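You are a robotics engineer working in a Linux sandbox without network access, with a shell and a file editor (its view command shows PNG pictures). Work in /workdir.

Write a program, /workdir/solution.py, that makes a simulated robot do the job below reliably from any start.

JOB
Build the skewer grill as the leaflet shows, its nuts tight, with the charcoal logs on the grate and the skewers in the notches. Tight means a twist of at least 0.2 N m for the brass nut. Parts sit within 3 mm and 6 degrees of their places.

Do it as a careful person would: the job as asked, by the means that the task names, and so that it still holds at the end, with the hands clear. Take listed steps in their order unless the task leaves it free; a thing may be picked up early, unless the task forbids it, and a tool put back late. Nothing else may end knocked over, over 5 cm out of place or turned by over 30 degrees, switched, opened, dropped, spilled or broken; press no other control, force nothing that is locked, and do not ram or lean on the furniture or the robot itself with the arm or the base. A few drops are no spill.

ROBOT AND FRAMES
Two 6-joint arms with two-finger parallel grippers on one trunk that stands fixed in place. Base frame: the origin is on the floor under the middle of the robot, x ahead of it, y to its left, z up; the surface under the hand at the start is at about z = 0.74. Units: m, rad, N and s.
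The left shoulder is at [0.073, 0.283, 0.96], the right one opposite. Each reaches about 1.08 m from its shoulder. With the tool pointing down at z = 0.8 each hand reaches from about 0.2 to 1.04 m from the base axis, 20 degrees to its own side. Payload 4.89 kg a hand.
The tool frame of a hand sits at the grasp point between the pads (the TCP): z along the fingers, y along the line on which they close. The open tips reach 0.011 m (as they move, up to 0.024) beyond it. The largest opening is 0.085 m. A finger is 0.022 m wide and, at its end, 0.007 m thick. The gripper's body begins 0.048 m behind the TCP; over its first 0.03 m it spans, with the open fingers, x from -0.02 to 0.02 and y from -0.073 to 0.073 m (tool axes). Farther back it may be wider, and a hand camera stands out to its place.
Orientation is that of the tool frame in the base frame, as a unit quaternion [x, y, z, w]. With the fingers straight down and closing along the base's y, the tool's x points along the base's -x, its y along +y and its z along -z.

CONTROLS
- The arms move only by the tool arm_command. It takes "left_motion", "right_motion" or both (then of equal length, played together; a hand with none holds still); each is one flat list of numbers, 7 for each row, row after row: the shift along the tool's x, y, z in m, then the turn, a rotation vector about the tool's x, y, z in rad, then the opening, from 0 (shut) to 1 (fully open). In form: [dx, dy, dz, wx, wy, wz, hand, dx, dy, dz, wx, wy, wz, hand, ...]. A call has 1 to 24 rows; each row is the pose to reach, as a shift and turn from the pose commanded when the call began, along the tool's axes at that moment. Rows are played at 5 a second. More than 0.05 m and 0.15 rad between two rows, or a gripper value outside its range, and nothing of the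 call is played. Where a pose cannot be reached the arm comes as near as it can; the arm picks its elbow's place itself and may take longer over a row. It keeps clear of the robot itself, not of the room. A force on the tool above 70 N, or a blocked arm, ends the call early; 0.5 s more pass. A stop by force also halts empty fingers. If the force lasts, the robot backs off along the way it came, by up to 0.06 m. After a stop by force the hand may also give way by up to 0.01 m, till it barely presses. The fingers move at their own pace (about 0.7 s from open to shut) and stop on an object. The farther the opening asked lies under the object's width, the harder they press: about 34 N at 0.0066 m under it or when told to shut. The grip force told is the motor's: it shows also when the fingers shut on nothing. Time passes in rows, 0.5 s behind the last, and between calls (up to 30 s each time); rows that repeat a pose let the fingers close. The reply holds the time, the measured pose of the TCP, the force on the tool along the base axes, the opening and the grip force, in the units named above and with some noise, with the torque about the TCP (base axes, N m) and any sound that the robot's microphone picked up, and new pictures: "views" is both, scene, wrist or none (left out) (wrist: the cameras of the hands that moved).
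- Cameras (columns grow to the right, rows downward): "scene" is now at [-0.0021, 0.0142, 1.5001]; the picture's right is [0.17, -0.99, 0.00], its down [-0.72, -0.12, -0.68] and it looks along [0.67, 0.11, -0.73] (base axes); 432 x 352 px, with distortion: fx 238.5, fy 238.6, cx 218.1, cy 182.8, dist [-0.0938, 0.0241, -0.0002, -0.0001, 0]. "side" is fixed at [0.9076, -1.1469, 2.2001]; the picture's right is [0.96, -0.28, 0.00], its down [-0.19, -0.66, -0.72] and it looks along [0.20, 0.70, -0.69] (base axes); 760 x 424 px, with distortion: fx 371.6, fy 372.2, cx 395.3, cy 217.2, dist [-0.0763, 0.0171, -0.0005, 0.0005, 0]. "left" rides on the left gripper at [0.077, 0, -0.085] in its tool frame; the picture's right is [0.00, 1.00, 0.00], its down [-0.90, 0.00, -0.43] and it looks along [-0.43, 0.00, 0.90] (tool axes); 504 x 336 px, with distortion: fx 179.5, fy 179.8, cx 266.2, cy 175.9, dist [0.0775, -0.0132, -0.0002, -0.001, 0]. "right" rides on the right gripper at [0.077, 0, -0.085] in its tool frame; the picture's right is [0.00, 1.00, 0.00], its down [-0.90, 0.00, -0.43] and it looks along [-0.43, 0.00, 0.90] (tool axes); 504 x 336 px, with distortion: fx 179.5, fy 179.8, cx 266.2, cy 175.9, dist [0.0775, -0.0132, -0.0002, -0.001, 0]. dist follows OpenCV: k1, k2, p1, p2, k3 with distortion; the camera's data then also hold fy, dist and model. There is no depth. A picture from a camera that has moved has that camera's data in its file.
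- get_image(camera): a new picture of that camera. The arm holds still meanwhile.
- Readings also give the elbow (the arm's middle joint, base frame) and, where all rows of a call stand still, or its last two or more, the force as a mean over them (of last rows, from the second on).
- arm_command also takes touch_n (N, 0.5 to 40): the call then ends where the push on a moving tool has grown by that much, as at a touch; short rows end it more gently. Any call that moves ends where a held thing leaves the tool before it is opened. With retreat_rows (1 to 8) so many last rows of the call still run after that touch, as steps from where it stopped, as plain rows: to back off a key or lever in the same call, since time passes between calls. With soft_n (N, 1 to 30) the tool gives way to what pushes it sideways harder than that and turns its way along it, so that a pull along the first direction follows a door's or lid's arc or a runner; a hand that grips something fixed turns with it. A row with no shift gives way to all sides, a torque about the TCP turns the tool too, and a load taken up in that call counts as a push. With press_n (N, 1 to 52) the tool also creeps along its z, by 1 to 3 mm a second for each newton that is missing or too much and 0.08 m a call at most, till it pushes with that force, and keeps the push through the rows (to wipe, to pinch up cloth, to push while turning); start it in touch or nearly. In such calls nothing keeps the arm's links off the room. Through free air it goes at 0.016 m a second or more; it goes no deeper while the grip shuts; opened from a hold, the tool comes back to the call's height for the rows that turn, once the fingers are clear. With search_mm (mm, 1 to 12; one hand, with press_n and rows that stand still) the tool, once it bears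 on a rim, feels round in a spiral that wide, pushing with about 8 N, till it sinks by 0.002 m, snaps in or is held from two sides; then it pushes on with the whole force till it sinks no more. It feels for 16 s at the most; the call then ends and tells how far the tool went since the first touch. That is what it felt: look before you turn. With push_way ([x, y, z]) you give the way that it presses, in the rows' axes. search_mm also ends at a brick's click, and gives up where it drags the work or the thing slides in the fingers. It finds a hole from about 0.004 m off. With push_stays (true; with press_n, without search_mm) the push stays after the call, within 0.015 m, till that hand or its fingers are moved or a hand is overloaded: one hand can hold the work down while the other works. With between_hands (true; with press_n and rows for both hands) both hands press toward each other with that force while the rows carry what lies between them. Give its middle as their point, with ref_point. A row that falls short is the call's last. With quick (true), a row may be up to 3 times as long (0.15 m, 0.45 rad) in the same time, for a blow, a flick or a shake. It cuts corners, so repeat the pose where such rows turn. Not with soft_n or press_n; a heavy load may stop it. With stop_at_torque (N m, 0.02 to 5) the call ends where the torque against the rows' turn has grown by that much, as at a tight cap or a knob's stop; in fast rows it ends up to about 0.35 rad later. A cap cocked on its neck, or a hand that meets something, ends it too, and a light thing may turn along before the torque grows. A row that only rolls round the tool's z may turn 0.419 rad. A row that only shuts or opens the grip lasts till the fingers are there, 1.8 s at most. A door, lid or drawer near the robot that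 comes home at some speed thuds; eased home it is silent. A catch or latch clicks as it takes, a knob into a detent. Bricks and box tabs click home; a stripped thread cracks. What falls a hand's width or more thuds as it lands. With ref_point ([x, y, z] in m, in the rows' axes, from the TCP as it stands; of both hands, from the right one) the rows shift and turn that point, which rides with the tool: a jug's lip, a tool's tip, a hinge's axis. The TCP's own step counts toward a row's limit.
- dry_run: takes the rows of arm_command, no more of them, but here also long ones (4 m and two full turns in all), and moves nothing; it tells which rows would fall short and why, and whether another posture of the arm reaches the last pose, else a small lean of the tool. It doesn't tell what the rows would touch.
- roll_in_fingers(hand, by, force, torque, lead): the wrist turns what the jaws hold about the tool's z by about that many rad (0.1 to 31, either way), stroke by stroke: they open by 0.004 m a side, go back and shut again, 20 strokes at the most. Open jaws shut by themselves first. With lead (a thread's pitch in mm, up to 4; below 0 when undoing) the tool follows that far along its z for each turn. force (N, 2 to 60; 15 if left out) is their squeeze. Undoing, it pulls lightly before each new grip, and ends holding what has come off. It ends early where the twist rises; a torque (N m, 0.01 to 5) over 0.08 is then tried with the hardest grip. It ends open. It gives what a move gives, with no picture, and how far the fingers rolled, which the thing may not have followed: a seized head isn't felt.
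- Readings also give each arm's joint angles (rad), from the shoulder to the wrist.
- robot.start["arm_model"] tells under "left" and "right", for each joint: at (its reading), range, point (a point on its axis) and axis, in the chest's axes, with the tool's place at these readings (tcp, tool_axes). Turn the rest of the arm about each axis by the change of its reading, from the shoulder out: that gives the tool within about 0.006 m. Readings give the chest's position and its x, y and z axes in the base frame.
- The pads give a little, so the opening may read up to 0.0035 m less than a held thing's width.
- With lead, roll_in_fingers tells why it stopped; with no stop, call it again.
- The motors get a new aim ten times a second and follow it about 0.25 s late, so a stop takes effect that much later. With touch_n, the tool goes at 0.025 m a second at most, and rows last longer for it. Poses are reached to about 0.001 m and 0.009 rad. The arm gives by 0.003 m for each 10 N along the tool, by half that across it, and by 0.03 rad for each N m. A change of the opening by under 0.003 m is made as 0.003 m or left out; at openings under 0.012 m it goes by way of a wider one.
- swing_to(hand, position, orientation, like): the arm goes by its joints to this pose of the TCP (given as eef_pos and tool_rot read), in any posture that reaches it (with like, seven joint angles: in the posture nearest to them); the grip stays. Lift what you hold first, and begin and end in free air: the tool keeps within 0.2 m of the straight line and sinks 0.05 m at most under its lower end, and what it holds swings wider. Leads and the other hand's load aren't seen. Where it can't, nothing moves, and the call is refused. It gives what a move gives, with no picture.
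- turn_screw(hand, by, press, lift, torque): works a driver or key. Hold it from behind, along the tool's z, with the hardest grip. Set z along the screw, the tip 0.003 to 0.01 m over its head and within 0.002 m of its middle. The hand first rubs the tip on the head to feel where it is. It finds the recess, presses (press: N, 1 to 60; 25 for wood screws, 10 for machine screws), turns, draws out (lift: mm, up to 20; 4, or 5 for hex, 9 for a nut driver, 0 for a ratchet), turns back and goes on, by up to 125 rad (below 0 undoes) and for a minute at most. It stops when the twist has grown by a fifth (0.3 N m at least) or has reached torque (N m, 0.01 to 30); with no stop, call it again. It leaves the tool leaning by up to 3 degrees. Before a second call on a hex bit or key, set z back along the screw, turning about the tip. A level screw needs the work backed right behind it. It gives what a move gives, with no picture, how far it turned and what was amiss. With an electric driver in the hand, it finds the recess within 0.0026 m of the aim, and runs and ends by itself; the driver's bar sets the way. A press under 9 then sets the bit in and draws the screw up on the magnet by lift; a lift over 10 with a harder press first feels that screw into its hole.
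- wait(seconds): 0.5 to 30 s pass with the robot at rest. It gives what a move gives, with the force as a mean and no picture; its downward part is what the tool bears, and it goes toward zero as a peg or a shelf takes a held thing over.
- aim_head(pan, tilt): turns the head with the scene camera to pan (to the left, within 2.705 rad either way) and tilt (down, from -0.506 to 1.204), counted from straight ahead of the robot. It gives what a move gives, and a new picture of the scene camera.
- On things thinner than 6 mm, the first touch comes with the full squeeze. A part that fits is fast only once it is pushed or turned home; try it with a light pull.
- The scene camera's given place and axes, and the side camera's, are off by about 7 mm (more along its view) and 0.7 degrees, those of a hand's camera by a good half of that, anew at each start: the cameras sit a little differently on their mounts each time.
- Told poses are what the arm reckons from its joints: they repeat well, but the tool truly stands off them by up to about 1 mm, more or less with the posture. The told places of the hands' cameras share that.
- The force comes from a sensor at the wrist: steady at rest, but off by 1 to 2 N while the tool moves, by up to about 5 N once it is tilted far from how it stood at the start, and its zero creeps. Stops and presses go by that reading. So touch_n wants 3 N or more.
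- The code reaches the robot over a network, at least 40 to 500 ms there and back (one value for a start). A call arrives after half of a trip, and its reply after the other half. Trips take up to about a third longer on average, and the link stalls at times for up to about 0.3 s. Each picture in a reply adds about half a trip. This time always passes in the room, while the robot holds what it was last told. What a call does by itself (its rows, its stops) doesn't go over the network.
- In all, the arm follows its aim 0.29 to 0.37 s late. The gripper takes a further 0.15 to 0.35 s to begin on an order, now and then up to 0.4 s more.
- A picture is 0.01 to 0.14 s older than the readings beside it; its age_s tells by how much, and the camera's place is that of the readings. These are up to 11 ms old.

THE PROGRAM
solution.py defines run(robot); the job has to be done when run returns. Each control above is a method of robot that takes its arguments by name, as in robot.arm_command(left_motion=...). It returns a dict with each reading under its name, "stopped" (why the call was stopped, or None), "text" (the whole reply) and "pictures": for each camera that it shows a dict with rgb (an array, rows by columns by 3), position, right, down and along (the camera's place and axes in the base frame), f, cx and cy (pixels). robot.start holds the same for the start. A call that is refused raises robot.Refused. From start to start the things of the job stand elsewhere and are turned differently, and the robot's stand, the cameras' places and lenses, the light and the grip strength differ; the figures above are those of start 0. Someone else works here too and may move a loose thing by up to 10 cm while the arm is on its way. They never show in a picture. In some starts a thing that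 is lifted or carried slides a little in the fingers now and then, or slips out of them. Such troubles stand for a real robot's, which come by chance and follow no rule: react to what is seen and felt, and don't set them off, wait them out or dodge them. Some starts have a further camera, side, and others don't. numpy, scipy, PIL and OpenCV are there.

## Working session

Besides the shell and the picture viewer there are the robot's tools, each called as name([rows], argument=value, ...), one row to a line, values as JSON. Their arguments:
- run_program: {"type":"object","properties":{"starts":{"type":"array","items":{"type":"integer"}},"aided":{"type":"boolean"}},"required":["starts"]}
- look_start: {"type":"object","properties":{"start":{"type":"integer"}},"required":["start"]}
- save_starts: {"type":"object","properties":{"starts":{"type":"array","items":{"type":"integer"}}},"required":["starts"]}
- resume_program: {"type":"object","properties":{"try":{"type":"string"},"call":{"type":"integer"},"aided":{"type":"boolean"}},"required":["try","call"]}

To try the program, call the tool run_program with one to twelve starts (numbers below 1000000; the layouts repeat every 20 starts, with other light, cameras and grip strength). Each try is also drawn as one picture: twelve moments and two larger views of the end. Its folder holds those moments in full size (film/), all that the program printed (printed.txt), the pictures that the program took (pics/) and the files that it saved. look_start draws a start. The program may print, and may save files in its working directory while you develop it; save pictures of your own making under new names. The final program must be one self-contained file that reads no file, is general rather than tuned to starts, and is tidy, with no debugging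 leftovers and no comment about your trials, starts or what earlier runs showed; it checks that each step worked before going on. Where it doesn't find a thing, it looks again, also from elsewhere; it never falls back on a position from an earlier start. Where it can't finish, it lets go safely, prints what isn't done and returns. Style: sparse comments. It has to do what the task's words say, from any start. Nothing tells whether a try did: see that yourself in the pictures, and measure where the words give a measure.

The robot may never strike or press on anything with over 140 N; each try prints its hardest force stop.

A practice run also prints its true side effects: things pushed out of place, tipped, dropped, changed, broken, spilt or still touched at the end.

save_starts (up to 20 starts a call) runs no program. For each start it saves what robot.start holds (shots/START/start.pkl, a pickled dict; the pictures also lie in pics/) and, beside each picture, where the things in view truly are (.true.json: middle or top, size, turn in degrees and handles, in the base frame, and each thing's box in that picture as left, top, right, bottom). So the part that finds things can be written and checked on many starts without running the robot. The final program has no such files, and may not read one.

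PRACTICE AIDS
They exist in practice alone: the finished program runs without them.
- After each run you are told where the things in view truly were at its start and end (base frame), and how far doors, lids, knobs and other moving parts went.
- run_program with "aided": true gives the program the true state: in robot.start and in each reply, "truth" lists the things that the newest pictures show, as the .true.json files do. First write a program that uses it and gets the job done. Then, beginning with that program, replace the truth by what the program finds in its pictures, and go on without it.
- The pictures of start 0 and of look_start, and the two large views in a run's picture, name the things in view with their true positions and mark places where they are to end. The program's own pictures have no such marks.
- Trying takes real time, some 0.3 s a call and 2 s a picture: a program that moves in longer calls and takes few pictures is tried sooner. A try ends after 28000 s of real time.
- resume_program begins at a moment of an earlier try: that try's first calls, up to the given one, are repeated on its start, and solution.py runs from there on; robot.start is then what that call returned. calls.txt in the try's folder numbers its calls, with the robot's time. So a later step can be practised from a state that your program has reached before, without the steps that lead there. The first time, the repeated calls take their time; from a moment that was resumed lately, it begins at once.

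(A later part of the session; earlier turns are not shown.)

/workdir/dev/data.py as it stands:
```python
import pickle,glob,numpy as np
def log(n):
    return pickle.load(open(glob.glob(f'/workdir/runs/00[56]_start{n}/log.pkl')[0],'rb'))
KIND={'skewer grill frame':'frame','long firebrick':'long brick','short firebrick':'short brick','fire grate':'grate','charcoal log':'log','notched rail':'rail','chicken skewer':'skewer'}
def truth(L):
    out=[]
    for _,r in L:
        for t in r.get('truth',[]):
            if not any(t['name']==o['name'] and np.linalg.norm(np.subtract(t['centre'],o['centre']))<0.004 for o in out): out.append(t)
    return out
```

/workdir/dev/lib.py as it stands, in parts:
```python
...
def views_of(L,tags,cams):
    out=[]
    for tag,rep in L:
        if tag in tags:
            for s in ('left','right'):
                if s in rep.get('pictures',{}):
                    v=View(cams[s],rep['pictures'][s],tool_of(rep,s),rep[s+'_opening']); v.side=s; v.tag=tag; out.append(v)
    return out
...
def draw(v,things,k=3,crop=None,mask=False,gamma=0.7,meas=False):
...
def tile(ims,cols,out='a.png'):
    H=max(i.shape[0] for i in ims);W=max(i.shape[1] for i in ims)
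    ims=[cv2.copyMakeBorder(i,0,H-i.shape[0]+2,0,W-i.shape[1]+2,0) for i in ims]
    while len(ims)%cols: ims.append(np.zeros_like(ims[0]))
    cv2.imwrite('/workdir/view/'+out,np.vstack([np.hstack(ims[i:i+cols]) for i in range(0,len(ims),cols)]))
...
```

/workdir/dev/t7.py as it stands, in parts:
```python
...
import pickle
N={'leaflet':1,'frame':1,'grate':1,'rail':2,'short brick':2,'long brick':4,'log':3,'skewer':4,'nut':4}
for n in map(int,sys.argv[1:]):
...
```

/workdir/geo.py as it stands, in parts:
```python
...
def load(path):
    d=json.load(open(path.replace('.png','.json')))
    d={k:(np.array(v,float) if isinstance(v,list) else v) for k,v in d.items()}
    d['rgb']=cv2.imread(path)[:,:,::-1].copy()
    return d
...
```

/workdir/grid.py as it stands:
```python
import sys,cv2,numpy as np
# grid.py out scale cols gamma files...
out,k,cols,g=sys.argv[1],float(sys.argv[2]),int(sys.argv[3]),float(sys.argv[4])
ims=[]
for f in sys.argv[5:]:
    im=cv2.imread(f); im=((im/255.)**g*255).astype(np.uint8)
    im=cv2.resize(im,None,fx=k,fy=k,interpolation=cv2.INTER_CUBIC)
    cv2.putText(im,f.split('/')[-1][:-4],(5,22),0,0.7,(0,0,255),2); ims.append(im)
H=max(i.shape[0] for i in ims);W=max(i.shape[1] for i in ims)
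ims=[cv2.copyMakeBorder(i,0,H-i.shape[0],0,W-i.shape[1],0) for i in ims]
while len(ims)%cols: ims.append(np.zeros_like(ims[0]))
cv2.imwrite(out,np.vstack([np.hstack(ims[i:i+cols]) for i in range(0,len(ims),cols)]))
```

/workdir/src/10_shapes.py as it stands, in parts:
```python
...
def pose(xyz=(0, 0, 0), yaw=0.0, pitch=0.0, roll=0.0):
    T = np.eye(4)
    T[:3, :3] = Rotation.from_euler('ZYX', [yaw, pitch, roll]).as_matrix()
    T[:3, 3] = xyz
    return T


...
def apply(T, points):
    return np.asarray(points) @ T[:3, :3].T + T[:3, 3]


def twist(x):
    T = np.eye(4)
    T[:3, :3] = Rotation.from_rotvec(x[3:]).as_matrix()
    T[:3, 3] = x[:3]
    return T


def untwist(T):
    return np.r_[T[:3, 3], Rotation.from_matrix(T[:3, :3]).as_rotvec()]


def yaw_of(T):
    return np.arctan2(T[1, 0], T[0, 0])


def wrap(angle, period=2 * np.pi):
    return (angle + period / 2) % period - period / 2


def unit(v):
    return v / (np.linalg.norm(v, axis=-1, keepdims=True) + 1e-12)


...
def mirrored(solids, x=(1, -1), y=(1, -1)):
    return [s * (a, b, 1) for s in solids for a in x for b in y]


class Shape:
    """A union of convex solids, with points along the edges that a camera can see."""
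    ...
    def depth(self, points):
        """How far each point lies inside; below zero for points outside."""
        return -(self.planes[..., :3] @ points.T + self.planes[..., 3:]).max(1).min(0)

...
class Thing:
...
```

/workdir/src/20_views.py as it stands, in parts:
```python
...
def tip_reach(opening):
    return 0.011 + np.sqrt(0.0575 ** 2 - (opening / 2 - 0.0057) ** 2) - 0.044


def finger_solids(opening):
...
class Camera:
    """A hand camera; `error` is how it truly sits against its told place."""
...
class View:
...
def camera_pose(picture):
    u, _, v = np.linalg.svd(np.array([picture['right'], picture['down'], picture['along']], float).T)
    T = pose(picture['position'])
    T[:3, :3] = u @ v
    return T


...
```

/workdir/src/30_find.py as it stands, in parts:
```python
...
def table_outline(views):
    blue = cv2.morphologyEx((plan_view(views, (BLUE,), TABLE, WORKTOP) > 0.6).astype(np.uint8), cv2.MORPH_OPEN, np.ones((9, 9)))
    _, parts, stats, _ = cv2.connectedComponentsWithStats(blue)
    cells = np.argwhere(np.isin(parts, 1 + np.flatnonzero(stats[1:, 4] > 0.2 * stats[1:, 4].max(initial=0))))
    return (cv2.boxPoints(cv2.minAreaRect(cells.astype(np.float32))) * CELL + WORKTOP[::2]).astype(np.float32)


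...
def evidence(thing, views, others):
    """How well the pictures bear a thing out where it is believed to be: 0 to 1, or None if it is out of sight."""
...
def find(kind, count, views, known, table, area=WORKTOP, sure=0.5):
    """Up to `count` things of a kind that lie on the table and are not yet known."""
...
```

```bash
cd /workdir && cat > src/40_arm.py <<'EOF'


# ---------------------------------------------------------------- arms

DOWN = np.diag([-1.0, 1.0, -1.0, 1.0])
GRIPPERS = {}
WEDGE = Shape([np.vstack([box((-213, 213), (-4, 165), (0,)), box((-213, 213), (148, 165), (272,))])], step=12)


class Trouble(Exception):
    pass


def gripper(opening):
    key = round(opening / 0.002)
    if key not in GRIPPERS:
        GRIPPERS[key] = Shape(finger_solids(key * 0.002) + PALM + HOUSINGS, step=7)
    return GRIPPERS[key]


def clearance(shape, T, things, enough=0.03):
    """The least gap between a shape at T and the things; below zero where they overlap."""
    least, middle = enough, apply(T, shape.middle)
    for thing in things:
        other = WEDGE if thing.kind == 'leaflet' else thing.shape
        if np.linalg.norm(thing.middle - middle) > shape.radius + other.radius + enough:
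            continue
        across = inv(thing.T) @ T
        for solid, points in ((other, apply(across, shape.points)), (shape, apply(inv(across), other.points))):
            points = points[((points > solid.low - enough) & (points < solid.high + enough)).all(1)]
            if len(points):
                least = min(least, -solid.depth(points).max())
    return least


def lean_and_yaw(T):
    up = -T[:3, 2]
    lean = unit(np.cross((0, 0, 1), up)) * np.arccos(np.clip(up[2], -1, 1))
    return lean, yaw_of(twist(np.r_[0, 0, 0, -lean]) @ T @ DOWN)


def tool_pose(xyz, yaw, lean=(0, 0, 0)):
    return twist(np.r_[xyz, lean]) @ pose(yaw=yaw) @ DOWN


def raised(T, dz):
    return pose((0, 0, dz)) @ T


class Arm:
    def __init__(self, robot, side):
        self.robot, self.side, self.sign = robot, side, 1 if side == 'left' else -1
        model = robot.start['arm_model'][side]
        self.base = np.add(robot.start['chest position'], model['point'][0])
        tool = pose(robot.start[side + '_eef_pos'])
        tool[:3, :3] = Rotation.from_matrix(np.transpose(model['tool_axes'])).as_matrix()
        self.mount = inv(tool) @ camera_pose(robot.start['pictures'][side])
        self.camera = Camera()
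        self.grip, self.held, self.hold = STROKE, None, None
        self.read(robot.start)

    def read(self, reply):
        side = self.side
        self.T = pose(reply[side + '_eef_pos'])
        self.T[:3, :3] = Rotation.from_quat(reply[side + '_tool_rot']).as_matrix()
        self.opening, self.force = reply[side + '_opening'], np.array(reply[side + '_force'])
        self.stopped, self.view = reply['stopped'], None
        picture = (reply.get('pictures') or {}).get(side)
        if picture:
            self.T[:3, :3] = (camera_pose(picture) @ inv(self.mount))[:3, :3]
            self.view = View(self.camera, picture, self.T, self.opening)
        if self.held:
            self.held.T = self.T @ self.hold
        return reply

    def posture(self, T):
        """The arm's heading, how far it is stretched, and the turn of its last joint, for a tool pose."""
        wrist = T[:3, 3] - 0.242 * T[:3, 2] - self.base
        heading = np.arctan2(wrist[1], wrist[0]) + self.sign * np.arcsin(min(1, 0.134 / np.hypot(*wrist[:2])))
        c, s = np.cos(heading), np.sin(heading)
        joint = wrist - 0.1 * unit(np.cross(T[:3, 2], (-s, c, 0)))
        return heading, np.hypot(joint @ (c, s, 0), joint[2]), wrap(lean_and_yaw(T)[1] - heading)

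    def strain(self, *poses):
        """Zero for easy poses, 1 at the limits of reach, more beyond them."""
        postures = [self.posture(T) for T in poses]
        return max(max(0, (span - 0.7) / 0.108, (0.3 - span) / 0.1, (abs(roll) - 2.6) / 0.33) for _, span, roll in postures)

    def line(self, A, B, step=0.04):
        (lean_a, _), (lean_b, _) = lean_and_yaw(A), lean_and_yaw(B)
        (head_a, _, roll_a), (head_b, _, roll_b) = self.posture(A), self.posture(B)
        turn = abs(head_b + roll_b - head_a - roll_a) + 0.3 * abs(head_b - head_a) + np.linalg.norm(lean_b - lean_a)
        count = max(np.linalg.norm(B[:3, 3] - A[:3, 3]) / step, turn / 0.13, 1)
        if count <= 1.5:
            shares = np.arange(1, np.ceil(count) + 1) / np.ceil(count)
        else:
            shares = np.cumsum([0.5] + [1] * int(np.ceil(count - 1)) + [0.5])
        out = []
        for t in shares / shares[-1]:
            xyz, lean = A[:3, 3] + t * (B[:3, 3] - A[:3, 3]), lean_a + t * (lean_b - lean_a)
            heading = self.posture(tool_pose(xyz, 0, lean))[0]
            out.append(tool_pose(xyz, heading + roll_a + t * (roll_b - roll_a), lean))
        return out

    def path(self, goals, step=0.04):
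        return [T for A, B in zip([self.T] + goals, goals) for T in self.line(A, B, step)]

    def rows(self, poses):
        return [float(x) for T in poses for x in (*untwist(inv(self.T) @ T), self.grip / STROKE)]

    def move(self, *goals, step=0.04, look=False, grip=None, **options):
        if grip is not None:
            self.grip = float(np.clip(grip, 0, STROKE))
        poses = self.path(list(goals), step) if goals else [self.T]
        return play({self: poses}, look, **options)

    def look(self):
        self.read(self.robot.get_image(camera=self.side))
        return self.view


def play(paths, look=False, **options):
    """Plays the arms' paths together. Returns the last reply; a stop ends the paths early."""
    count = max(map(len, paths.values())) + look
    for first in range(0, count, 24):
        rows = range(first, min(first + 24, count))
        motions = {arm.side + '_motion': arm.rows([poses[min(i, len(poses) - 1)] for i in rows]) for arm, poses in paths.items()}
        if look and rows[-1] == count - 1:
            options['views'] = 'wrist'
        reply = next(iter(paths)).robot.arm_command(**motions, **options)
        for arm in paths:
            arm.read(reply)
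        if reply['stopped']:
            break
    return reply
EOF
cat > src/50_job.py <<'EOF'


# ---------------------------------------------------------------- the job

PARTS = {'grate': 1, 'log': 3, 'long brick': 4, 'short brick': 2, 'rail': 2, 'nut': 4, 'skewer': 4}
QUARTER = np.pi / 2

# Where the parts go, in the frame's own axes: mm and a turn.
PLACES = {
    'grate': [(0, 0, FLOOR, 0)],
    'log': [(u, 0, FLOOR + 18, 0) for u in (0, -70.5, 70.5)],
    'long brick': [(u, v, FLOOR, 0) for u in (-63.4, 63.4) for v in (-STUD_V, STUD_V)],
    'short brick': [(u, 0, FLOOR, QUARTER) for u in (-STUD_U, STUD_U)],
    'rail': [(0, v, POST, 0) for v in (-STUD_V, STUD_V)],
    'nut': [(u, v, POST + 5, 0) for u, v in ((STUD_U, STUD_V), (-STUD_U, -STUD_V), (STUD_U, -STUD_V), (-STUD_U, STUD_V))],
    'skewer': [(u, 0, POST + 14, QUARTER) for u in NOTCHES],
}

# Width between the pads, height of the finger tips, shifts along the part, and how far over its seat it first engages: mm.
GRIPS = {'grate': (58, 10.5, (-30,), 9), 'log': (32, 5, (0,), 2), 'long brick': (18, 35, (0, -15, 15), 61.5),
         'short brick': (18, 35, (0, -10, 10), 61.5), 'rail': (4.3, 7, (-46,), 17), 'nut': (25, 3, (0,), 12),
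         'skewer': (22, -7, (0,), 10)}

SURVEY = [(0.52, 0.15, 0, 0), (0.72, 0.15, 0, 0), (0.80, 0.38, 50, 10), (0.76, 0.58, -50, 0),
          (0.60, 0.40, -100, 15), (0.50, 0.55, -20, -10), (0.60, 0.42, 80, 10), (0.66, 0.36, 0, 20)]
HIGH = 1.05
CLEAR = TABLE + 0.135
NEAR_FRAME = np.array([0.01, 0.01, 0.0003, 1e-4, 1e-4, 0.1])
IN_HAND = np.array([0.005, 0.0005, 0.0003, 0.0005, 0.003, 0.01])


def seat_of(place):
    return pose(np.array(place[:3]) * MM, place[3])


def grasp_of(kind, shift):
    width, tips = GRIPS[kind][:2]
    return pose((shift * MM, 0, tips * MM + tip_reach(width * MM))) @ DOWN


def turns_of(kind):
    return [pose(yaw=a) for a in np.arange(0, 6.2, np.pi / 6 if kind == 'nut' else np.pi)]


def lowest(thing):
    return min(apply(thing.T, s)[:, 2].min() for s in thing.shape.solids)


class Job:
    def __init__(self, robot):
        self.robot = robot
        self.arms = [Arm(robot, 'left'), Arm(robot, 'right')]
        self.loose, self.placed = [], {}
        self.frame = self.leaflet = self.table = None

    def scene(self, *without):
        things = [self.frame, self.leaflet] + self.loose + list(self.placed.values())
        return [t for t in things if t is not None and t not in without]

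    # -------- looking round

    def survey(self):
        left, right = self.arms
        play({arm: arm.path([tool_pose((*arm.T[:2, 3], HIGH + 0.03), 0)]) for arm in self.arms})
        views = []
        for x, y, yaw, pitch in SURVEY:
            goal = pose((x, y, HIGH), np.radians(yaw), np.radians(pitch)) @ DOWN
            play({left: left.path([goal]), right: right.path([pose((0, -0.62, 0)) @ goal])}, look=True)
            views += [arm.view for arm in self.arms if arm.view]
        play({arm: arm.path([self.parking(arm)]) for arm in self.arms})
        self.table = table_outline(views)
        rough = []
        for kind in ('leaflet', 'frame', 'grate', 'rail', 'short brick', 'long brick', 'log'):
            rough += find(kind, PARTS.get(kind, 1), views, rough, self.table, sure=0)
        cameras = [arm.camera for arm in self.arms]
        fit([t for t in rough if t.kind != 'grate'], views, rough, cameras=cameras, reaches=(6, 6, 5, 5, 4, 4, 3, 3, 2, 2, 1.5, 1))
        self.leaflet = find('leaflet', 1, views, [], self.table)[0]
        self.frame = find('frame', 1, views, self.scene(), self.table)[0]
        for kind in ('grate', 'rail', 'short brick', 'long brick', 'log', 'skewer', 'nut'):
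            self.loose += find(kind, PARTS[kind], views, self.scene(), self.table, sure=0.4)
        for arm in self.arms:
            self.calibrate(arm, [v for v in views if v.camera is arm.camera])

    def calibrate(self, arm, views):
        spot = self.frame.T[:2, 3] + (-0.03, 0.09 * arm.sign)
        for yaw in (2.6, 1.3, 0, -1.3, -2.6):
            heading = arm.posture(tool_pose((*spot, 0.92), 0))[0]
            self.travel(arm, tool_pose((*spot, 0.92), heading + yaw), look=True)
            views.append(arm.view)
        steady = [t for t in self.scene() if t.kind in ('frame', 'long brick', 'short brick', 'rail', 'log')]
        fit(steady, views, self.scene(), cameras=[arm.camera], reaches=(3, 2, 2, 1.5, 1, 1, 1, 1))
        note('camera', arm.side, untwist(arm.camera.error) * 1000)  #DBG

    def sight_frame(self, arm, reaches=(3, 2, 1.5, 1, 1, 1)):
        before = self.frame.T
        self.frame.T = pose((*before[:2, 3], TABLE), yaw_of(before))
        fit([self.frame], [arm.view], self.scene() + [arm.held] * bool(arm.held), NEAR_FRAME, reaches=reaches)
        for thing in self.placed.values():
            thing.T = self.frame.T @ inv(before) @ thing.T
        note('  frame', untwist(inv(before) @ self.frame.T) * 1000, evidence(self.frame, [arm.view], self.scene() + [arm.held] * bool(arm.held)))  #DBG

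    def sight_held(self, arm):
        part = arm.held
        fit([part], [arm.view], (), IN_HAND)
        note('  held', untwist(inv(arm.hold) @ inv(arm.T) @ part.T) * 1000, evidence(part, [arm.view], ()), 'F', arm.force, 'open', arm.opening)  #DBG
        arm.hold = inv(arm.T) @ part.T

    # -------- getting about

    @staticmethod
    def parking(arm):
        return tool_pose((0.45, 0.6 * arm.sign, 1.1), 0)

    def route_gap(self, arm, poses):
        things, hand = self.scene(arm.held), gripper(arm.opening)
        gaps = [clearance(hand, T, things) for T in poses]
        if arm.held:
            gaps += [clearance(arm.held.shape, T @ arm.hold, things) for T in poses]
        return min(gaps)

    def travel(self, arm, goal, **options):
        """Goes up, across and down to the goal, round the leaflet if it is in the way."""
        for other in self.arms:
            if other is not arm and np.linalg.norm(other.T[:3, 3] - self.parking(other)[:3, 3]) > 0.02:
                other.move(*self.route(other, self.parking(other)))
        arm.move(*self.route(arm, goal), **options)
        if arm.stopped:
            raise Trouble(f'the {arm.side} arm was stopped on its way: {arm.stopped}')

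    def route(self, arm, goal):
        hang = max(0.025, arm.T[2, 3] - lowest(arm.held)) if arm.held else 0.025
        best = None
        for lift, back in ((0, 0), (0, 0.1), (0.05, 0), (0, 0.2), (0.05, 0.2), (0, 0.3), (0.17, 0)):
            z = CLEAR + hang + lift
            way = [raised(T, max(0, z - T[2, 3])) for T in (arm.T, goal)]
            if back:
                x = max(way[0][0, 3], way[1][0, 3]) - back
                way[1:1] = [pose((min(0, x - T[0, 3]), 0, 0)) @ T for T in way]
            poses = [T for A, B in zip(way, way[1:]) for T in arm.line(A, B)]
            worth = min(self.route_gap(arm, poses), 0.015) - 0.1 * max(0, arm.strain(*poses) - 1)
            if best is None or worth > best[0] + 0.002:
                best = worth, way
            if worth >= 0.015:
                break
        way = [arm.T] + best[1] + [goal]
        return [B for A, B in zip(way, way[1:-1]) if not np.allclose(A, B, atol=1e-3) and not np.allclose(B, goal, atol=1e-3)] + [goal]

    # -------- choosing a grasp

    def grasps(self, part):
        """Ways to take a part: (cost, the part's pose as gripped, shift, opening)."""
        width = GRIPS[part.kind][0] * MM
        others = self.scene(part)
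        for turn, shift in itertools.product(turns_of(part.kind), GRIPS[part.kind][2]):
            tool = part.T @ turn @ grasp_of(part.kind, shift)
            openings = [min(STROKE, width + spare) for spare in (0.03, 0.02, 0.012, 0.007)]
            gap, opening = max((min(clearance(gripper(o), tool, others), (o - width) / 2, 0.01), o) for o in openings)
            yield 4 * (1 - gap / 0.01) ** 2 + 20 * (gap < 0.001) + abs(shift - GRIPS[part.kind][2][0]) / 30, part.T @ turn, shift, opening

    def best_way(self, grasps, kind, place):
        ways = []
        for arm, (cost, T, shift, opening) in itertools.product(self.arms, grasps):
            grasp = grasp_of(kind, shift)
            take = arm.strain(T @ grasp, raised(T @ grasp, 0.135))
            for turn in turns_of(kind):
                seat = self.frame.T @ seat_of(place) @ turn
                put = arm.strain(seat @ grasp, raised(seat @ grasp, 0.1))
                swing = abs(arm.posture(T @ grasp)[2] - arm.posture(seat @ grasp)[2])
                total = cost + take ** 2 + put ** 2 + 100 * (max(take, put) > 1) + 0.1 * swing + 0.1 * abs(arm.posture(seat @ grasp)[2])
                ways.append((total + 0.3 * (arm.T[2, 3] > HIGH), arm, T, shift, opening, seat_of(place) @ turn))
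        return min(ways, key=lambda w: w[0])

    def choose(self, kind):
        parts = [t for t in self.loose if t.kind == kind]
        places = [p for p in PLACES[kind] if (kind, p) not in self.placed]
        grasps = {part: list(self.grasps(part)) for part in parts}
        ways = {(part, place): self.best_way(grasps[part], kind, place) for part in parts for place in places}
        pairs = min((list(zip(parts, order)) for order in itertools.permutations(places)), key=lambda ps: sum(ways[p][0] for p in ps))
        part, place = min(pairs, key=lambda p: ways[p][0])
        note('choose', kind, part.T[:2, 3], place[:2], '%.1f' % ways[part, place][0], ways[part, place][1].side, ways[part, place][3:5])  #DBG
        return (part, place) + ways[part, place][1:]

    # -------- taking and putting

    def take(self, arm, part, shift, opening):
        grasp = grasp_of(part.kind, shift)
        low = part.shape.high[2] - GRIPS[part.kind][1] * MM + 0.015
        self.travel(arm, raised(part.T @ grasp, 0.135 - GRIPS[part.kind][1] * MM), look=True, grip=max(opening, 0.06))
        for height in (low, 0):
            before = part.T
            fit([part], [arm.view], self.scene())
            sure = evidence(part, [arm.view], self.scene())
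            note('  part', untwist(inv(before) @ part.T) * 1000, sure)  #DBG
            if height:
                arm.move(raised(part.T @ grasp, height), look=True, grip=opening)
        arm.move(raised(part.T @ grasp, low - 0.008))
        arm.move(part.T @ grasp, step=0.01, touch_n=6)
        note('  down', arm.stopped, untwist(inv(part.T @ grasp) @ arm.T) * 1000)  #DBG
        arm.move(grip=0)
        arm.held, arm.hold = part, inv(arm.T) @ part.T
        arm.hold[1, 3] = 0
        self.loose.remove(part)
        note('  shut', arm.opening, arm.force)  #DBG
        arm.move(raised(arm.T, 0.03), step=0.015, look=True)
        self.sight_held(arm)

    def put(self, arm, place, seat):
        part = arm.held
        entry = GRIPS[part.kind][3] * MM

        def tool(height):
            return self.frame.T @ raised(seat, height) @ inv(arm.hold)

        self.travel(arm, tool(max(entry + 0.015, (STUD + 15 - place[2]) * MM)), look=True)
        self.sight_held(arm)
        self.sight_frame(arm)
        arm.move(tool(entry + 0.005), step=0.02, look=True)
        self.sight_held(arm)
        self.sight_frame(arm)
        arm.move(tool(entry + 0.003))
        note('  off', untwist(inv(self.frame.T @ seat) @ part.T) * 1000)  #DBG
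        if part.kind == 'nut':
            self.screw(arm, seat)
        else:
            arm.move(tool(-0.003), step=0.005, touch_n=6)
            note('  in', arm.stopped, untwist(inv(self.frame.T @ seat) @ part.T) * 1000, arm.force)  #DBG
            arm.look()  #DBG
        arm.held = None
        arm.move(grip=arm.opening + 0.01)
        part.T = self.frame.T @ seat
        self.placed[part.kind, place] = part
        arm.move(raised(arm.T, 0.05), step=0.02, look=True)
        self.sight_frame(arm)
        fit([part], [arm.view], self.scene(), np.array([0.005, 0.005, 0.002, 0.01, 0.01, 0.1]))
        note('  sits', untwist(inv(self.frame.T @ seat) @ part.T) * 1000, evidence(part, [arm.view], self.scene()))  #DBG

    def screw(self, arm, seat):
        def told(reply):
            note('  screw', reply['stopped'], untwist(inv(self.frame.T @ seat) @ arm.held.T) * 1000, arm.force, arm.opening, extra(reply))  #DBG

        told(arm.move(raised(arm.T, -0.012), step=0.003, touch_n=4))
        arm.look()
        for _ in range(4):
            reply = arm.read(self.robot.roll_in_fingers(hand=arm.side, by=31, lead=1.0, torque=0.3))
            told(reply)
            arm.grip = arm.opening
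            arm.look()
            if reply['stopped']:
                break

    def build(self):
        self.survey()
        for kind in PARTS:
            for _ in PLACES[kind]:
                part, place, arm, part.T, shift, opening, seat = self.choose(kind)
                self.take(arm, part, shift, opening)
                self.put(arm, place, seat)
        for arm in self.arms:
            arm.move(*self.route(arm, self.parking(arm)))


def run(robot):
    Job(robot).build()
EOF
cat > dev/footer.py <<'EOF'


# ======== development harness (not in the final program)
import pickle, time, traceback
np.set_printoptions(precision=2, suppress=True, linewidth=200)
NOTES, CALLS = [], []
def note(*a):
    NOTES.append('%d ' % len(CALLS) + ' '.join('%.4g' % x if isinstance(x, (float, np.floating)) else str(x) for x in a))
def extra(reply):
    known = ('t:', 'left_', 'right_', 'left joints', 'right joints', 'chest', 'head pan')
    return ' / '.join(l for l in reply['text'].split('\n') if not l.startswith(known))[:400]
def slim(r):
    r = dict(r)
    if r.get('pictures'): r['pictures'] = {c: {k: (cv2.imencode('.png', v, [cv2.IMWRITE_PNG_COMPRESSION, 1])[1] if k == 'rgb' else v) for k, v in p.items()} for c, p in r['pictures'].items() if c in ('left', 'right')}
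    return r
class Logged:
    def __init__(s, robot): s.r, s.start, s.Refused = robot, robot.start, robot.Refused
    def __getattr__(s, name):
        def call(**kw):
            try: rep = getattr(s.r, name)(**kw)
            except s.Refused as e:
                CALLS.append((name, kw, str(e))); note('REFUSED', name, e); raise
            CALLS.append((name, kw, slim(rep)))
            x = extra(rep)
            if any(w in x for w in ('sound', 'short', 'reach', 'left the')): note('TEXT', x)
            return rep
        return call
_run = run
def run(robot):
    try: _run(Logged(robot))
    except Exception: note(traceback.format_exc()); print(traceback.format_exc()[-300:])
    finally:
        open('notes.txt', 'w').write('\n'.join(NOTES) + '\n')
        if not getattr(robot, 'replay', False): pickle.dump((slim(robot.start), CALLS), open('log.pkl', 'wb'))
EOF
cat > build.py <<'EOF'
import glob,sys
s=''.join(open(f).read() for f in sorted(glob.glob('/workdir/src/[0-9]*.py')))
if 'final' in sys.argv: s=''.join(l for l in s.splitlines(True) if '#DBG' not in l)
else: s+=open('/workdir/dev/footer.py').read()
for f in sys.argv[1:]:
    if f.endswith('.py'): s+=open(f).read()
open('/workdir/solution.py','w').write(s)
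EOF
python3 build.py && python3 -c "import solution"
```

```text
(no output)
```

run_program(starts=[0,3], aided=true)

```text
start 0: the program ran to its end; ended at 139 s after 35 calls; force stops 0; side effects: sg grate is still touched; picture: runs/007_start0/film.png
truly, at the start (base frame, m): skewer grill frame middle [0.811, 0.079, 0.793], turned 90.0 degrees; long firebrick middle [0.542, 0.346, 0.77], turned 80.0 degrees; long firebrick middle [0.602, 0.462, 0.77], turned 91.0 degrees; long firebrick middle [0.664, 0.363, 0.77], turned 67.0 degrees; long firebrick middle [0.828, 0.353, 0.77], turned -136.0 degrees; short firebrick middle [0.543, 0.581, 0.77], turned 92.0 degrees; short firebrick middle [0.786, 0.584, 0.77], turned 78.0 degrees; fire grate middle [0.689, -0.155, 0.749], turned -3.0 degrees; charcoal log middle [0.696, 0.473, 0.754], turned 90.0 degrees; charcoal log middle [0.753, 0.471, 0.754], turned -32.0 degrees; charcoal log middle [0.934, 0.337, 0.754], turned -35.0 degrees; notched rail middle [0.516, 0.091, 0.751], turned -88.0 degrees; notched rail middle [0.565, 0.084, 0.751], turned -89.0 degrees; chicken skewer middle [0.734, -0.244, 0.759], turned -93.0 degrees; chicken skewer middle [0.731, -0.295, 0.759], turned -92.0 degrees; chicken skewer middle [0.728, -0.346, 0.759], turned -95.0 degrees
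truly, at the end (base frame, m): skewer grill frame middle [0.811, 0.079, 0.793], turned 90.0 degrees; long firebrick middle [0.542, 0.346, 0.77], turned 80.0 degrees; long firebrick middle [0.602, 0.462, 0.77], turned 91.0 degrees; long firebrick middle [0.664, 0.363, 0.77], turned 67.0 degrees; long firebrick middle [0.828, 0.353, 0.77], turned -136.0 degrees; short firebrick middle [0.543, 0.581, 0.77], turned 92.0 degrees; short firebrick middle [0.786, 0.584, 0.77], turned 78.0 degrees; fire grate middle [0.811, 0.078, 0.778], turned -90.0 degrees; charcoal log middle [0.696, 0.473, 0.754], turned 90.0 degrees; charcoal log middle [0.753, 0.471, 0.754], turned -32.0 degrees; charcoal log middle [0.934, 0.337, 0.754], turned -35.0 degrees; notched rail middle [0.516, 0.091, 0.751], turned -88.0 degrees; notched rail middle [0.565, 0.084, 0.751], turned -89.0 degrees; chicken skewer middle [0.734, -0.244, 0.759], turned -93.0 degrees; chicken skewer middle [0.731, -0.295, 0.759], turned -92.0 degrees; chicken skewer middle [0.728, -0.346, 0.759], turned -95.0 degrees
  File "solution.py", line 619, in look
    self.read(self.robot.get_image(camera=self.side))
    ~~~~~~~~~^^^^^^^^^^^^^^^^^^^^^^^^^^^^^^^^^^^^^^^^
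  File "solution.py", line 565, in read
    self.T = pose(reply[side + '_eef_pos'])
                  ~~~~~^^^^^^^^^^^^^^^^^^^
KeyError: 'left_eef_pos'

start 3: the program ran to its end; ended at 121 s after 30 calls; force stops 0; side effects: none; picture: runs/007_start3/film.png
truly, at the start (base frame, m): skewer grill frame middle [0.653, -0.021, 0.793], turned -84.0 degrees; long firebrick middle [0.469, 0.319, 0.77], turned 65.0 degrees; long firebrick middle [0.563, 0.208, 0.77], turned -30.0 degrees; long firebrick middle [0.91, 0.281, 0.77], turned 103.0 degrees; long firebrick middle [0.797, 0.227, 0.77], turned 11.0 degrees; short firebrick middle [0.627, 0.304, 0.77], turned 3.0 degrees; short firebrick middle [0.605, 0.464, 0.77], turned -108.0 degrees; fire grate middle [0.582, -0.224, 0.749], turned 2.0 degrees; charcoal log middle [0.545, 0.409, 0.754], turned 82.0 degrees; charcoal log middle [0.663, 0.364, 0.754], turned -47.0 degrees; charcoal log middle [0.786, 0.316, 0.754], turned -81.0 degrees; notched rail middle [0.407, -0.003, 0.751], turned 85.0 degrees; notched rail middle [0.463, 0.089, 0.751], turned -90.0 degrees; chicken skewer middle [0.649, -0.332, 0.759], turned -77.0 degrees; chicken skewer middle [0.661, -0.382, 0.759], turned -75.0 degrees; chicken skewer middle [0.672, -0.431, 0.759], turned -78.0 degrees
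truly, at the end (base frame, m): skewer grill frame middle [0.653, -0.011, 0.793], turned -84.0 degrees; long firebrick middle [0.469, 0.319, 0.77], turned 65.0 degrees; long firebrick middle [0.563, 0.208, 0.77], turned -30.0 degrees; long firebrick middle [0.797, 0.227, 0.77], turned 11.0 degrees; short firebrick middle [0.627, 0.304, 0.77], turned 3.0 degrees; short firebrick middle [0.605, 0.464, 0.77], turned -108.0 degrees; fire grate middle [0.606, -0.209, 0.749], turned 8.0 degrees; charcoal log middle [0.545, 0.409, 0.754], turned 82.0 degrees; charcoal log middle [0.663, 0.364, 0.754], turned -47.0 degrees; charcoal log middle [0.786, 0.316, 0.754], turned -81.0 degrees; notched rail middle [0.407, -0.003, 0.751], turned 85.0 degrees; notched rail middle [0.463, 0.089, 0.751], turned -90.0 degrees; chicken skewer middle [0.649, -0.332, 0.759], turned -77.0 degrees; chicken skewer middle [0.661, -0.382, 0.759], turned -75.0 degrees; chicken skewer middle [0.672, -0.431, 0.759], turned -78.0 degrees; chicken skewer middle [0.684, -0.481, 0.759], turned -77.0 degrees
^^^^^^^^^^^^^^^
  File "solution.py", line 764, in travel
    raise Trouble(f'the {arm.side} arm was stopped on its way: {arm.stopped}')
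<run_path>.Trouble: the right arm was stopped on its way: stopped in row 11 (right hand): the held thing left the tool; the commanded pose is now the measured one
```

```bash
cd /workdir; cat runs/007_start0/notes.txt | head -22; cat runs/007_start3/notes.txt | head -14; python3 -c "
import pickle
s,C=pickle.load(open('runs/007_start0/log.pkl','rb'))
r=C[-1][2]; print(r.keys(), r['text'][:300]); print({k:v for k,v in r['pictures']['right'].items() if k!='rgb'})
s,C=pickle.load(open('runs/007_start3/log.pkl','rb'))
for c in C[-8:]: print(c[2]['t'],len(c[1].get('right_motion',[]))//7,c[2]['right_eef_pos'],c[2]['right_opening'],[(t['name'][:6],t['centre'],t['yaw'],t['tilt']) for t in c[2].get('truth',[]) if t['name'] in('fire grate','skewer grill frame')])
"; ls runs/007_start3/film
```

```text
15 camera left [ 3.1  -0.81 -0.35  5.24 -1.78  4.15]
23 camera right [ 2.41  3.77 10.09 -6.54  3.02  2.59]
23 choose grate [ 0.69 -0.15] (0, 0) 0.8 left (-30, 0.0852)
25   part [ 1.29 -1.33  0.    0.    0.    3.21] 0.8808
26   part [ 0.02  0.16  0.    0.   -0.   -0.42] 0.8568
28   down None [-0.12 -0.62 -0.23 -5.85  6.14  0.3 ]
29   shut 0.058 [-0.6 -1.4  3. ]
30   held [-0.06 -0.58  0.42  0.01 -1.66  3.31] 0.7861 F [-0.4  0.1 -4.9] open 0.058
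31   held [ 1.38 -0.19  0.13 -0.    0.35  0.14] 0.7383 F [-0.5  0.  -4.6] open 0.058
31   frame [-1.92 -1.16  0.03  0.   -0.   -0.47] 0.8955
32   held [ 0.39  0.11 -0.03  0.01  0.55  0.4 ] 0.7563 F [-0.2 -0.2 -4.1] open 0.058
32   frame [-0.22  0.14  0.66 -0.   -0.01  1.85] 0.9278
33   off [-0.25  0.07 11.9  -1.41  0.67  0.49]
34   in stopped in row 4 (left hand): the force on the tool changed by as much as was asked; the commanded pose now lies on the row's line, as far along as the tool got [ 0.59  0.13  0.84 -2.82 -0.74  0.48] [-0.1 -0.5 -2. ]
35 Traceback (most recent call last):
  File "solution.py", line 929, in run
    try: _run(Logged(robot))
         ~~~~^^^^^^^^^^^^^^^
  File "solution.py", line 899, in run
    Job(robot).build()
    ~~~~~~~~~~~~~~~~^^
  File "solution.py", line 893, in build
15 camera left [ 2.73 -2.16 -4.17 -2.08 -4.14  2.02]
23 camera right [ 1.57  1.79  0.42 -0.75 -4.7   0.31]
23 choose grate [ 0.58 -0.22] (0, 0) 0.3 right (-30, 0.0852)
24   part [ 1.53 -0.05  0.    0.    0.   -4.8 ] 0.8918
25   part [ 3.08 -3.59 -0.   -0.    0.   -1.42] 0.3212
27   down None [-0.51 -0.12  0.47 -2.   -0.03  0.12]
28   shut 0.0581 [-0.1 -0.6  0. ]
29   held [-0.62 -0.18 -0.14 -0.   -0.62  1.45] 0.2142 F [-0.4  0.  -4.1] open 0.0581
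30 TEXT stopped in row 11 (right hand): the held thing left the tool; the commanded pose is now the measured one
30 Traceback (most recent call last):
  File "solution.py", line 929, in run
    try: _run(Logged(robot))
         ~~~~^^^^^^^^^^^^^^^
  File "solution.py", line 899, in run
00_0s.png
01_6s.png
02_21s.png
03_29s.png
04_61s.png
05_68s.png
06_82s.png
07_89s.png
08_97s.png
09_103s.png
10_116s.png
11_121s.pngTraceback (most recent call last):
  File "<string>", line 3, in <module>
    s,C=pickle.load(open('runs/007_start0/log.pkl','rb'))
                    ~~~~^^^^^^^^^^^^^^^^^^^^^^^^^^^^^^^^
FileNotFoundError: [Errno 2] No such file or directory: 'runs/007_start0/log.pkl'
```

View /workdir/runs/007_start3/film.png

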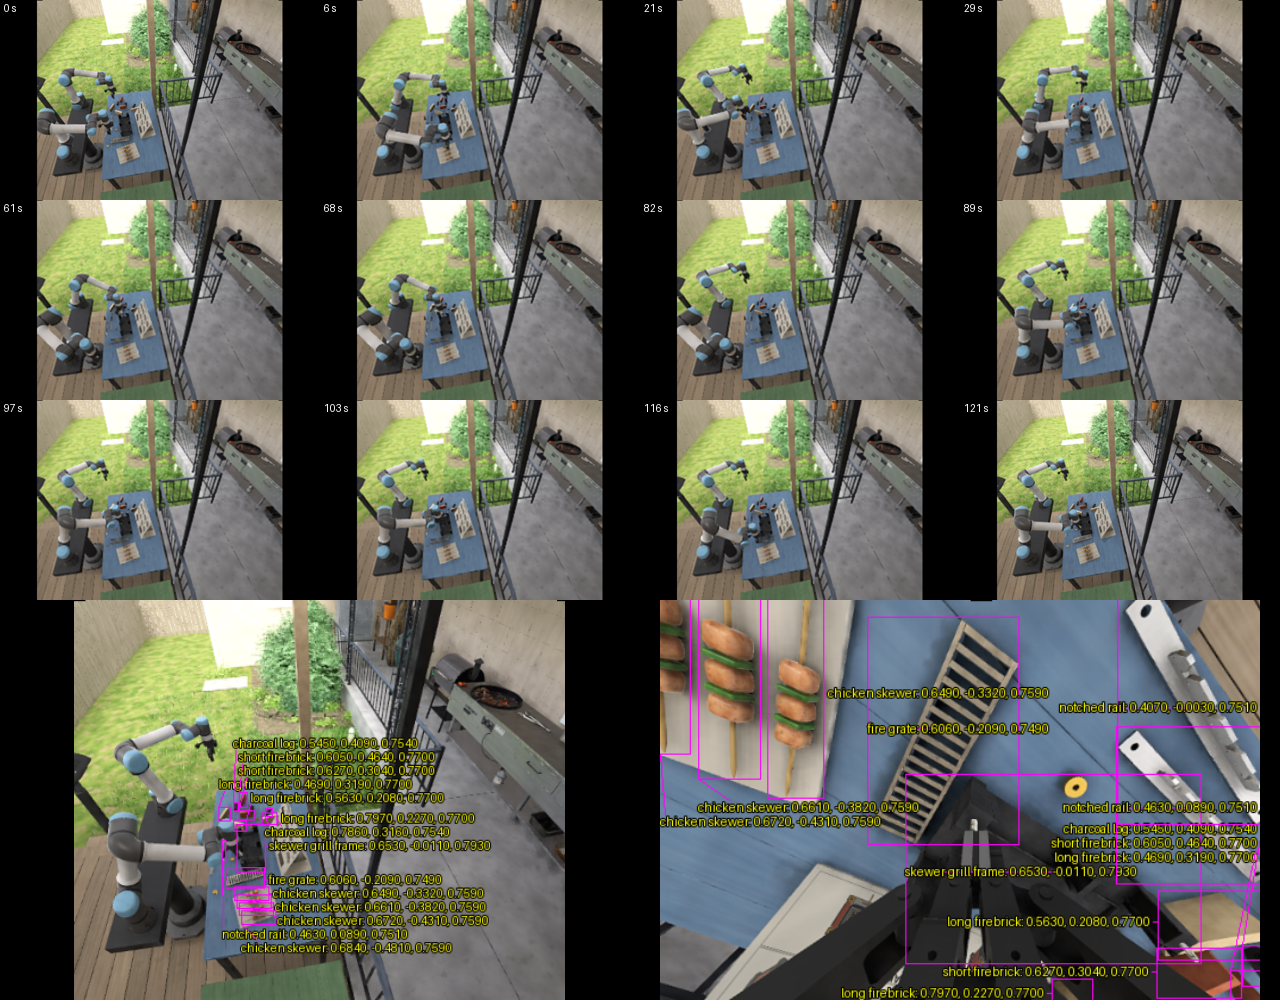

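```bash
cd /workdir; ls -la runs/007_start0 runs/007_start3 | grep -v '^d'; cat runs/007_start3/printed.txt | head -5; ls runs/007_start3/pics | grep png | tr '\n' ' '; tail -12 runs/007_start3/calls.txt | tr '\n' ';'; python3 grid.py view/g.png 1 3 0.8 runs/007_start3/pics/0{17,19,21,23,24,25,29,30}_right.png
```

```text
runs/007_start0:
total 1628
-rw-r--r--  1 agent agent     771 Jan  1  1970 calls.txt
-rw-r--r--  1 agent agent 1593144 Jan  1  1970 film.png
-rw-r--r--  1 agent agent    1700 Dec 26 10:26 notes.txt
-rw-r--r--  1 agent agent     301 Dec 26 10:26 printed.txt
-rw-r--r--  1 agent agent   43618 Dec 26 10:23 solution.py

runs/007_start3:
total 1496
-rw-r--r--  1 agent agent     655 Jan  1  1970 calls.txt
-rw-r--r--  1 agent agent 1456695 Jan  1  1970 film.png
-rw-r--r--  1 agent agent    1385 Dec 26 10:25 notes.txt
-rw-r--r--  1 agent agent     301 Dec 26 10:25 printed.txt
-rw-r--r--  1 agent agent   43618 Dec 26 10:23 solution.py
^^^^^^^^^^^^^^^
  File "solution.py", line 764, in travel
    raise Trouble(f'the {arm.side} arm was stopped on its way: {arm.stopped}')
<run_path>.Trouble: the right arm was stopped on its way: stopped in row 11 (right hand): the held thing left the tool; the commanded pose is now the measured one

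000_left.png 000_right.png 000_scene.png 000_side.png 002_left.png 002_right.png 003_left.png 003_right.png 005_left.png 005_right.png 006_left.png 006_right.png 008_left.png 008_right.png 009_left.png 009_right.png 011_left.png 011_right.png 012_left.png 012_right.png 015_left.png 017_left.png 018_left.png 020_left.png 021_left.png 028_right.png 029_right.png 030_right.png 032_right.png 033_right.png 035_right.png 037_right.png 042_right.png 043_right.png 19 90.0 s arm_command;20 93.4 s arm_command;21 96.8 s arm_command;22 99.9 s arm_command;23 103.3 s arm_command;24 109.7 s arm_command;25 111.5 s arm_command;26 112.6 s arm_command;27 113.9 s arm_command;28 116.0 s arm_command;29 117.8 s arm_command;30 120.7 s arm_command;[ WARN:0@0.008] global loadsave.cpp:275 findDecoder imread_('runs/007_start3/pics/017_right.png'): can't open/read file: check file path/integrity
Traceback (most recent call last):
  File "/workdir/grid.py", line 6, in <module>
    im=cv2.imread(f); im=((im/255.)**g*255).astype(np.uint8)
                           ~~^~~~~
TypeError: unsupported operand type(s) for /: 'NoneType' and 'float'
```

```bash
cd /workdir; python3 grid.py view/g.png 1 3 0.8 runs/007_start3/pics/0{21_left,28_right,29_right,30_right,32_right,33_right,35_right,37_right,42_right}.png
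```

```text
(no output)
```

View /workdir/view/g.png

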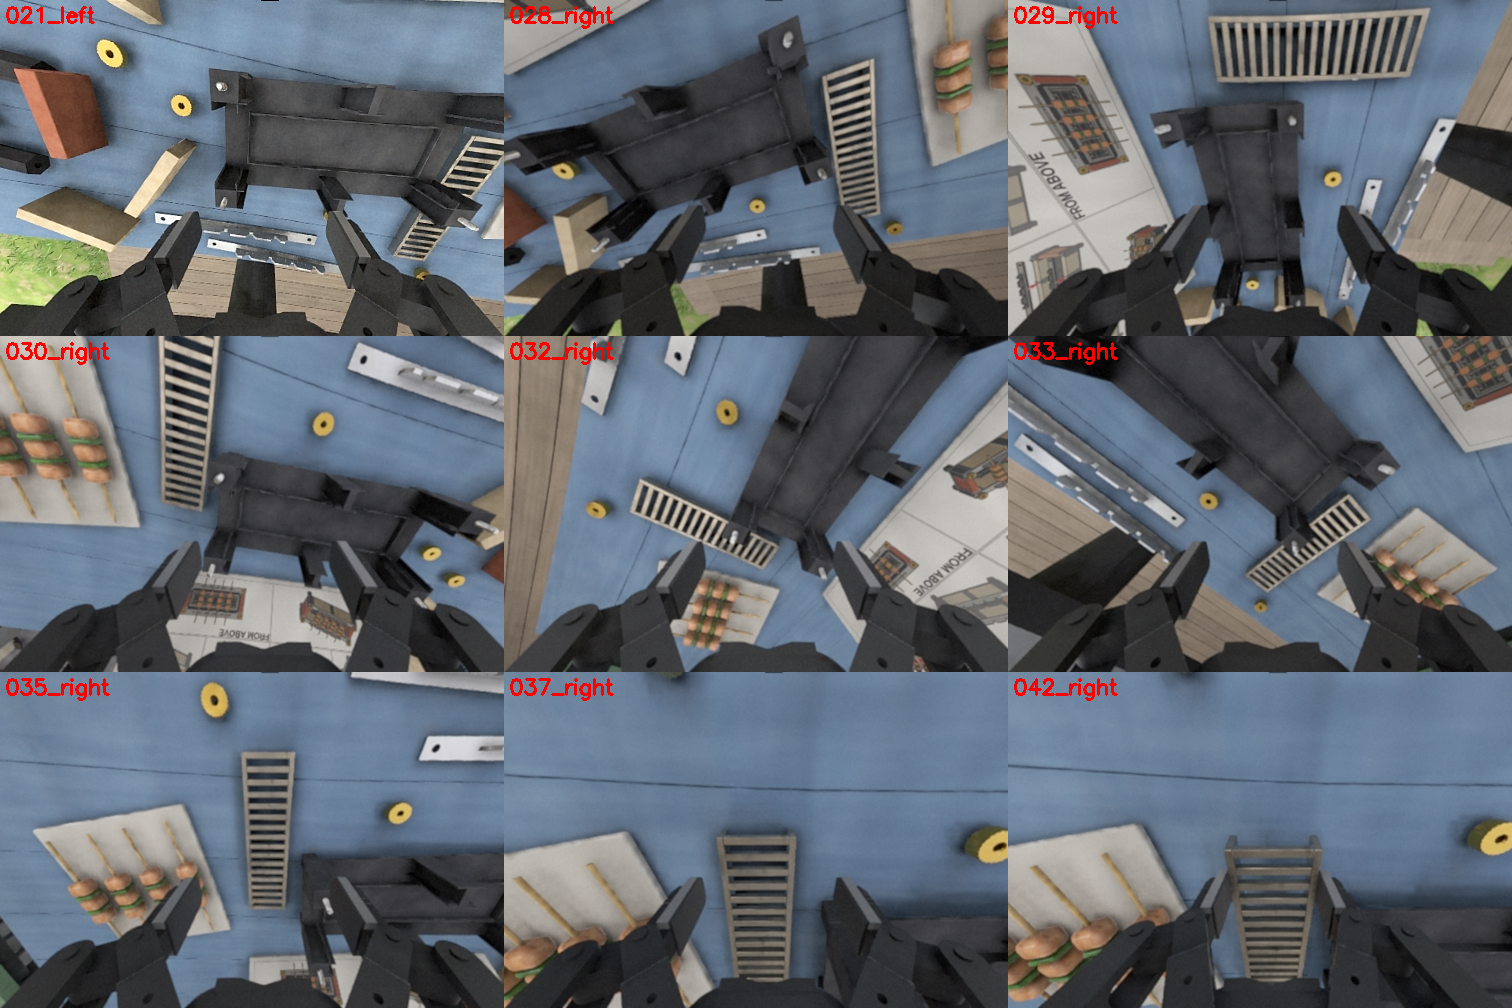

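```bash
cd /workdir/dev && cat > t10.py <<'EOF'
from lib import *
import pickle
ims=[]
for n,side in ((0,'left'),(6,'right')):
    L=log(n); cams={'left':Camera(),'right':Camera()}; F=pickle.load(open(f'fit{n}.pkl','rb'))
    for c,e in zip(cams.values(),F[0]): c.error=e
    V=[v for v in views_of(L,['survey','frame','part'],cams) if v.side==side]
    v=V[0]; v.rgb=np.median([u.rgb for u in V],axis=0).astype(np.uint8); v.free[:]=1
    tip=tip_reach(STROKE)/MM
    SHAPES['pads']=Shape(mirrored([box((-11,11),(42.6,49.6),(tip-37.5,tip))],x=(1,)),step=1.5)
    t=Thing('pads',v.tool)
    ims+= [draw(v,[t],9,crop=(120,190,215,285),gamma=0.5),draw(v,[t],9,crop=(318,190,413,285),gamma=0.5)]
tile(ims,2)
EOF
python3 t10.py
```

```text
(no output)
```

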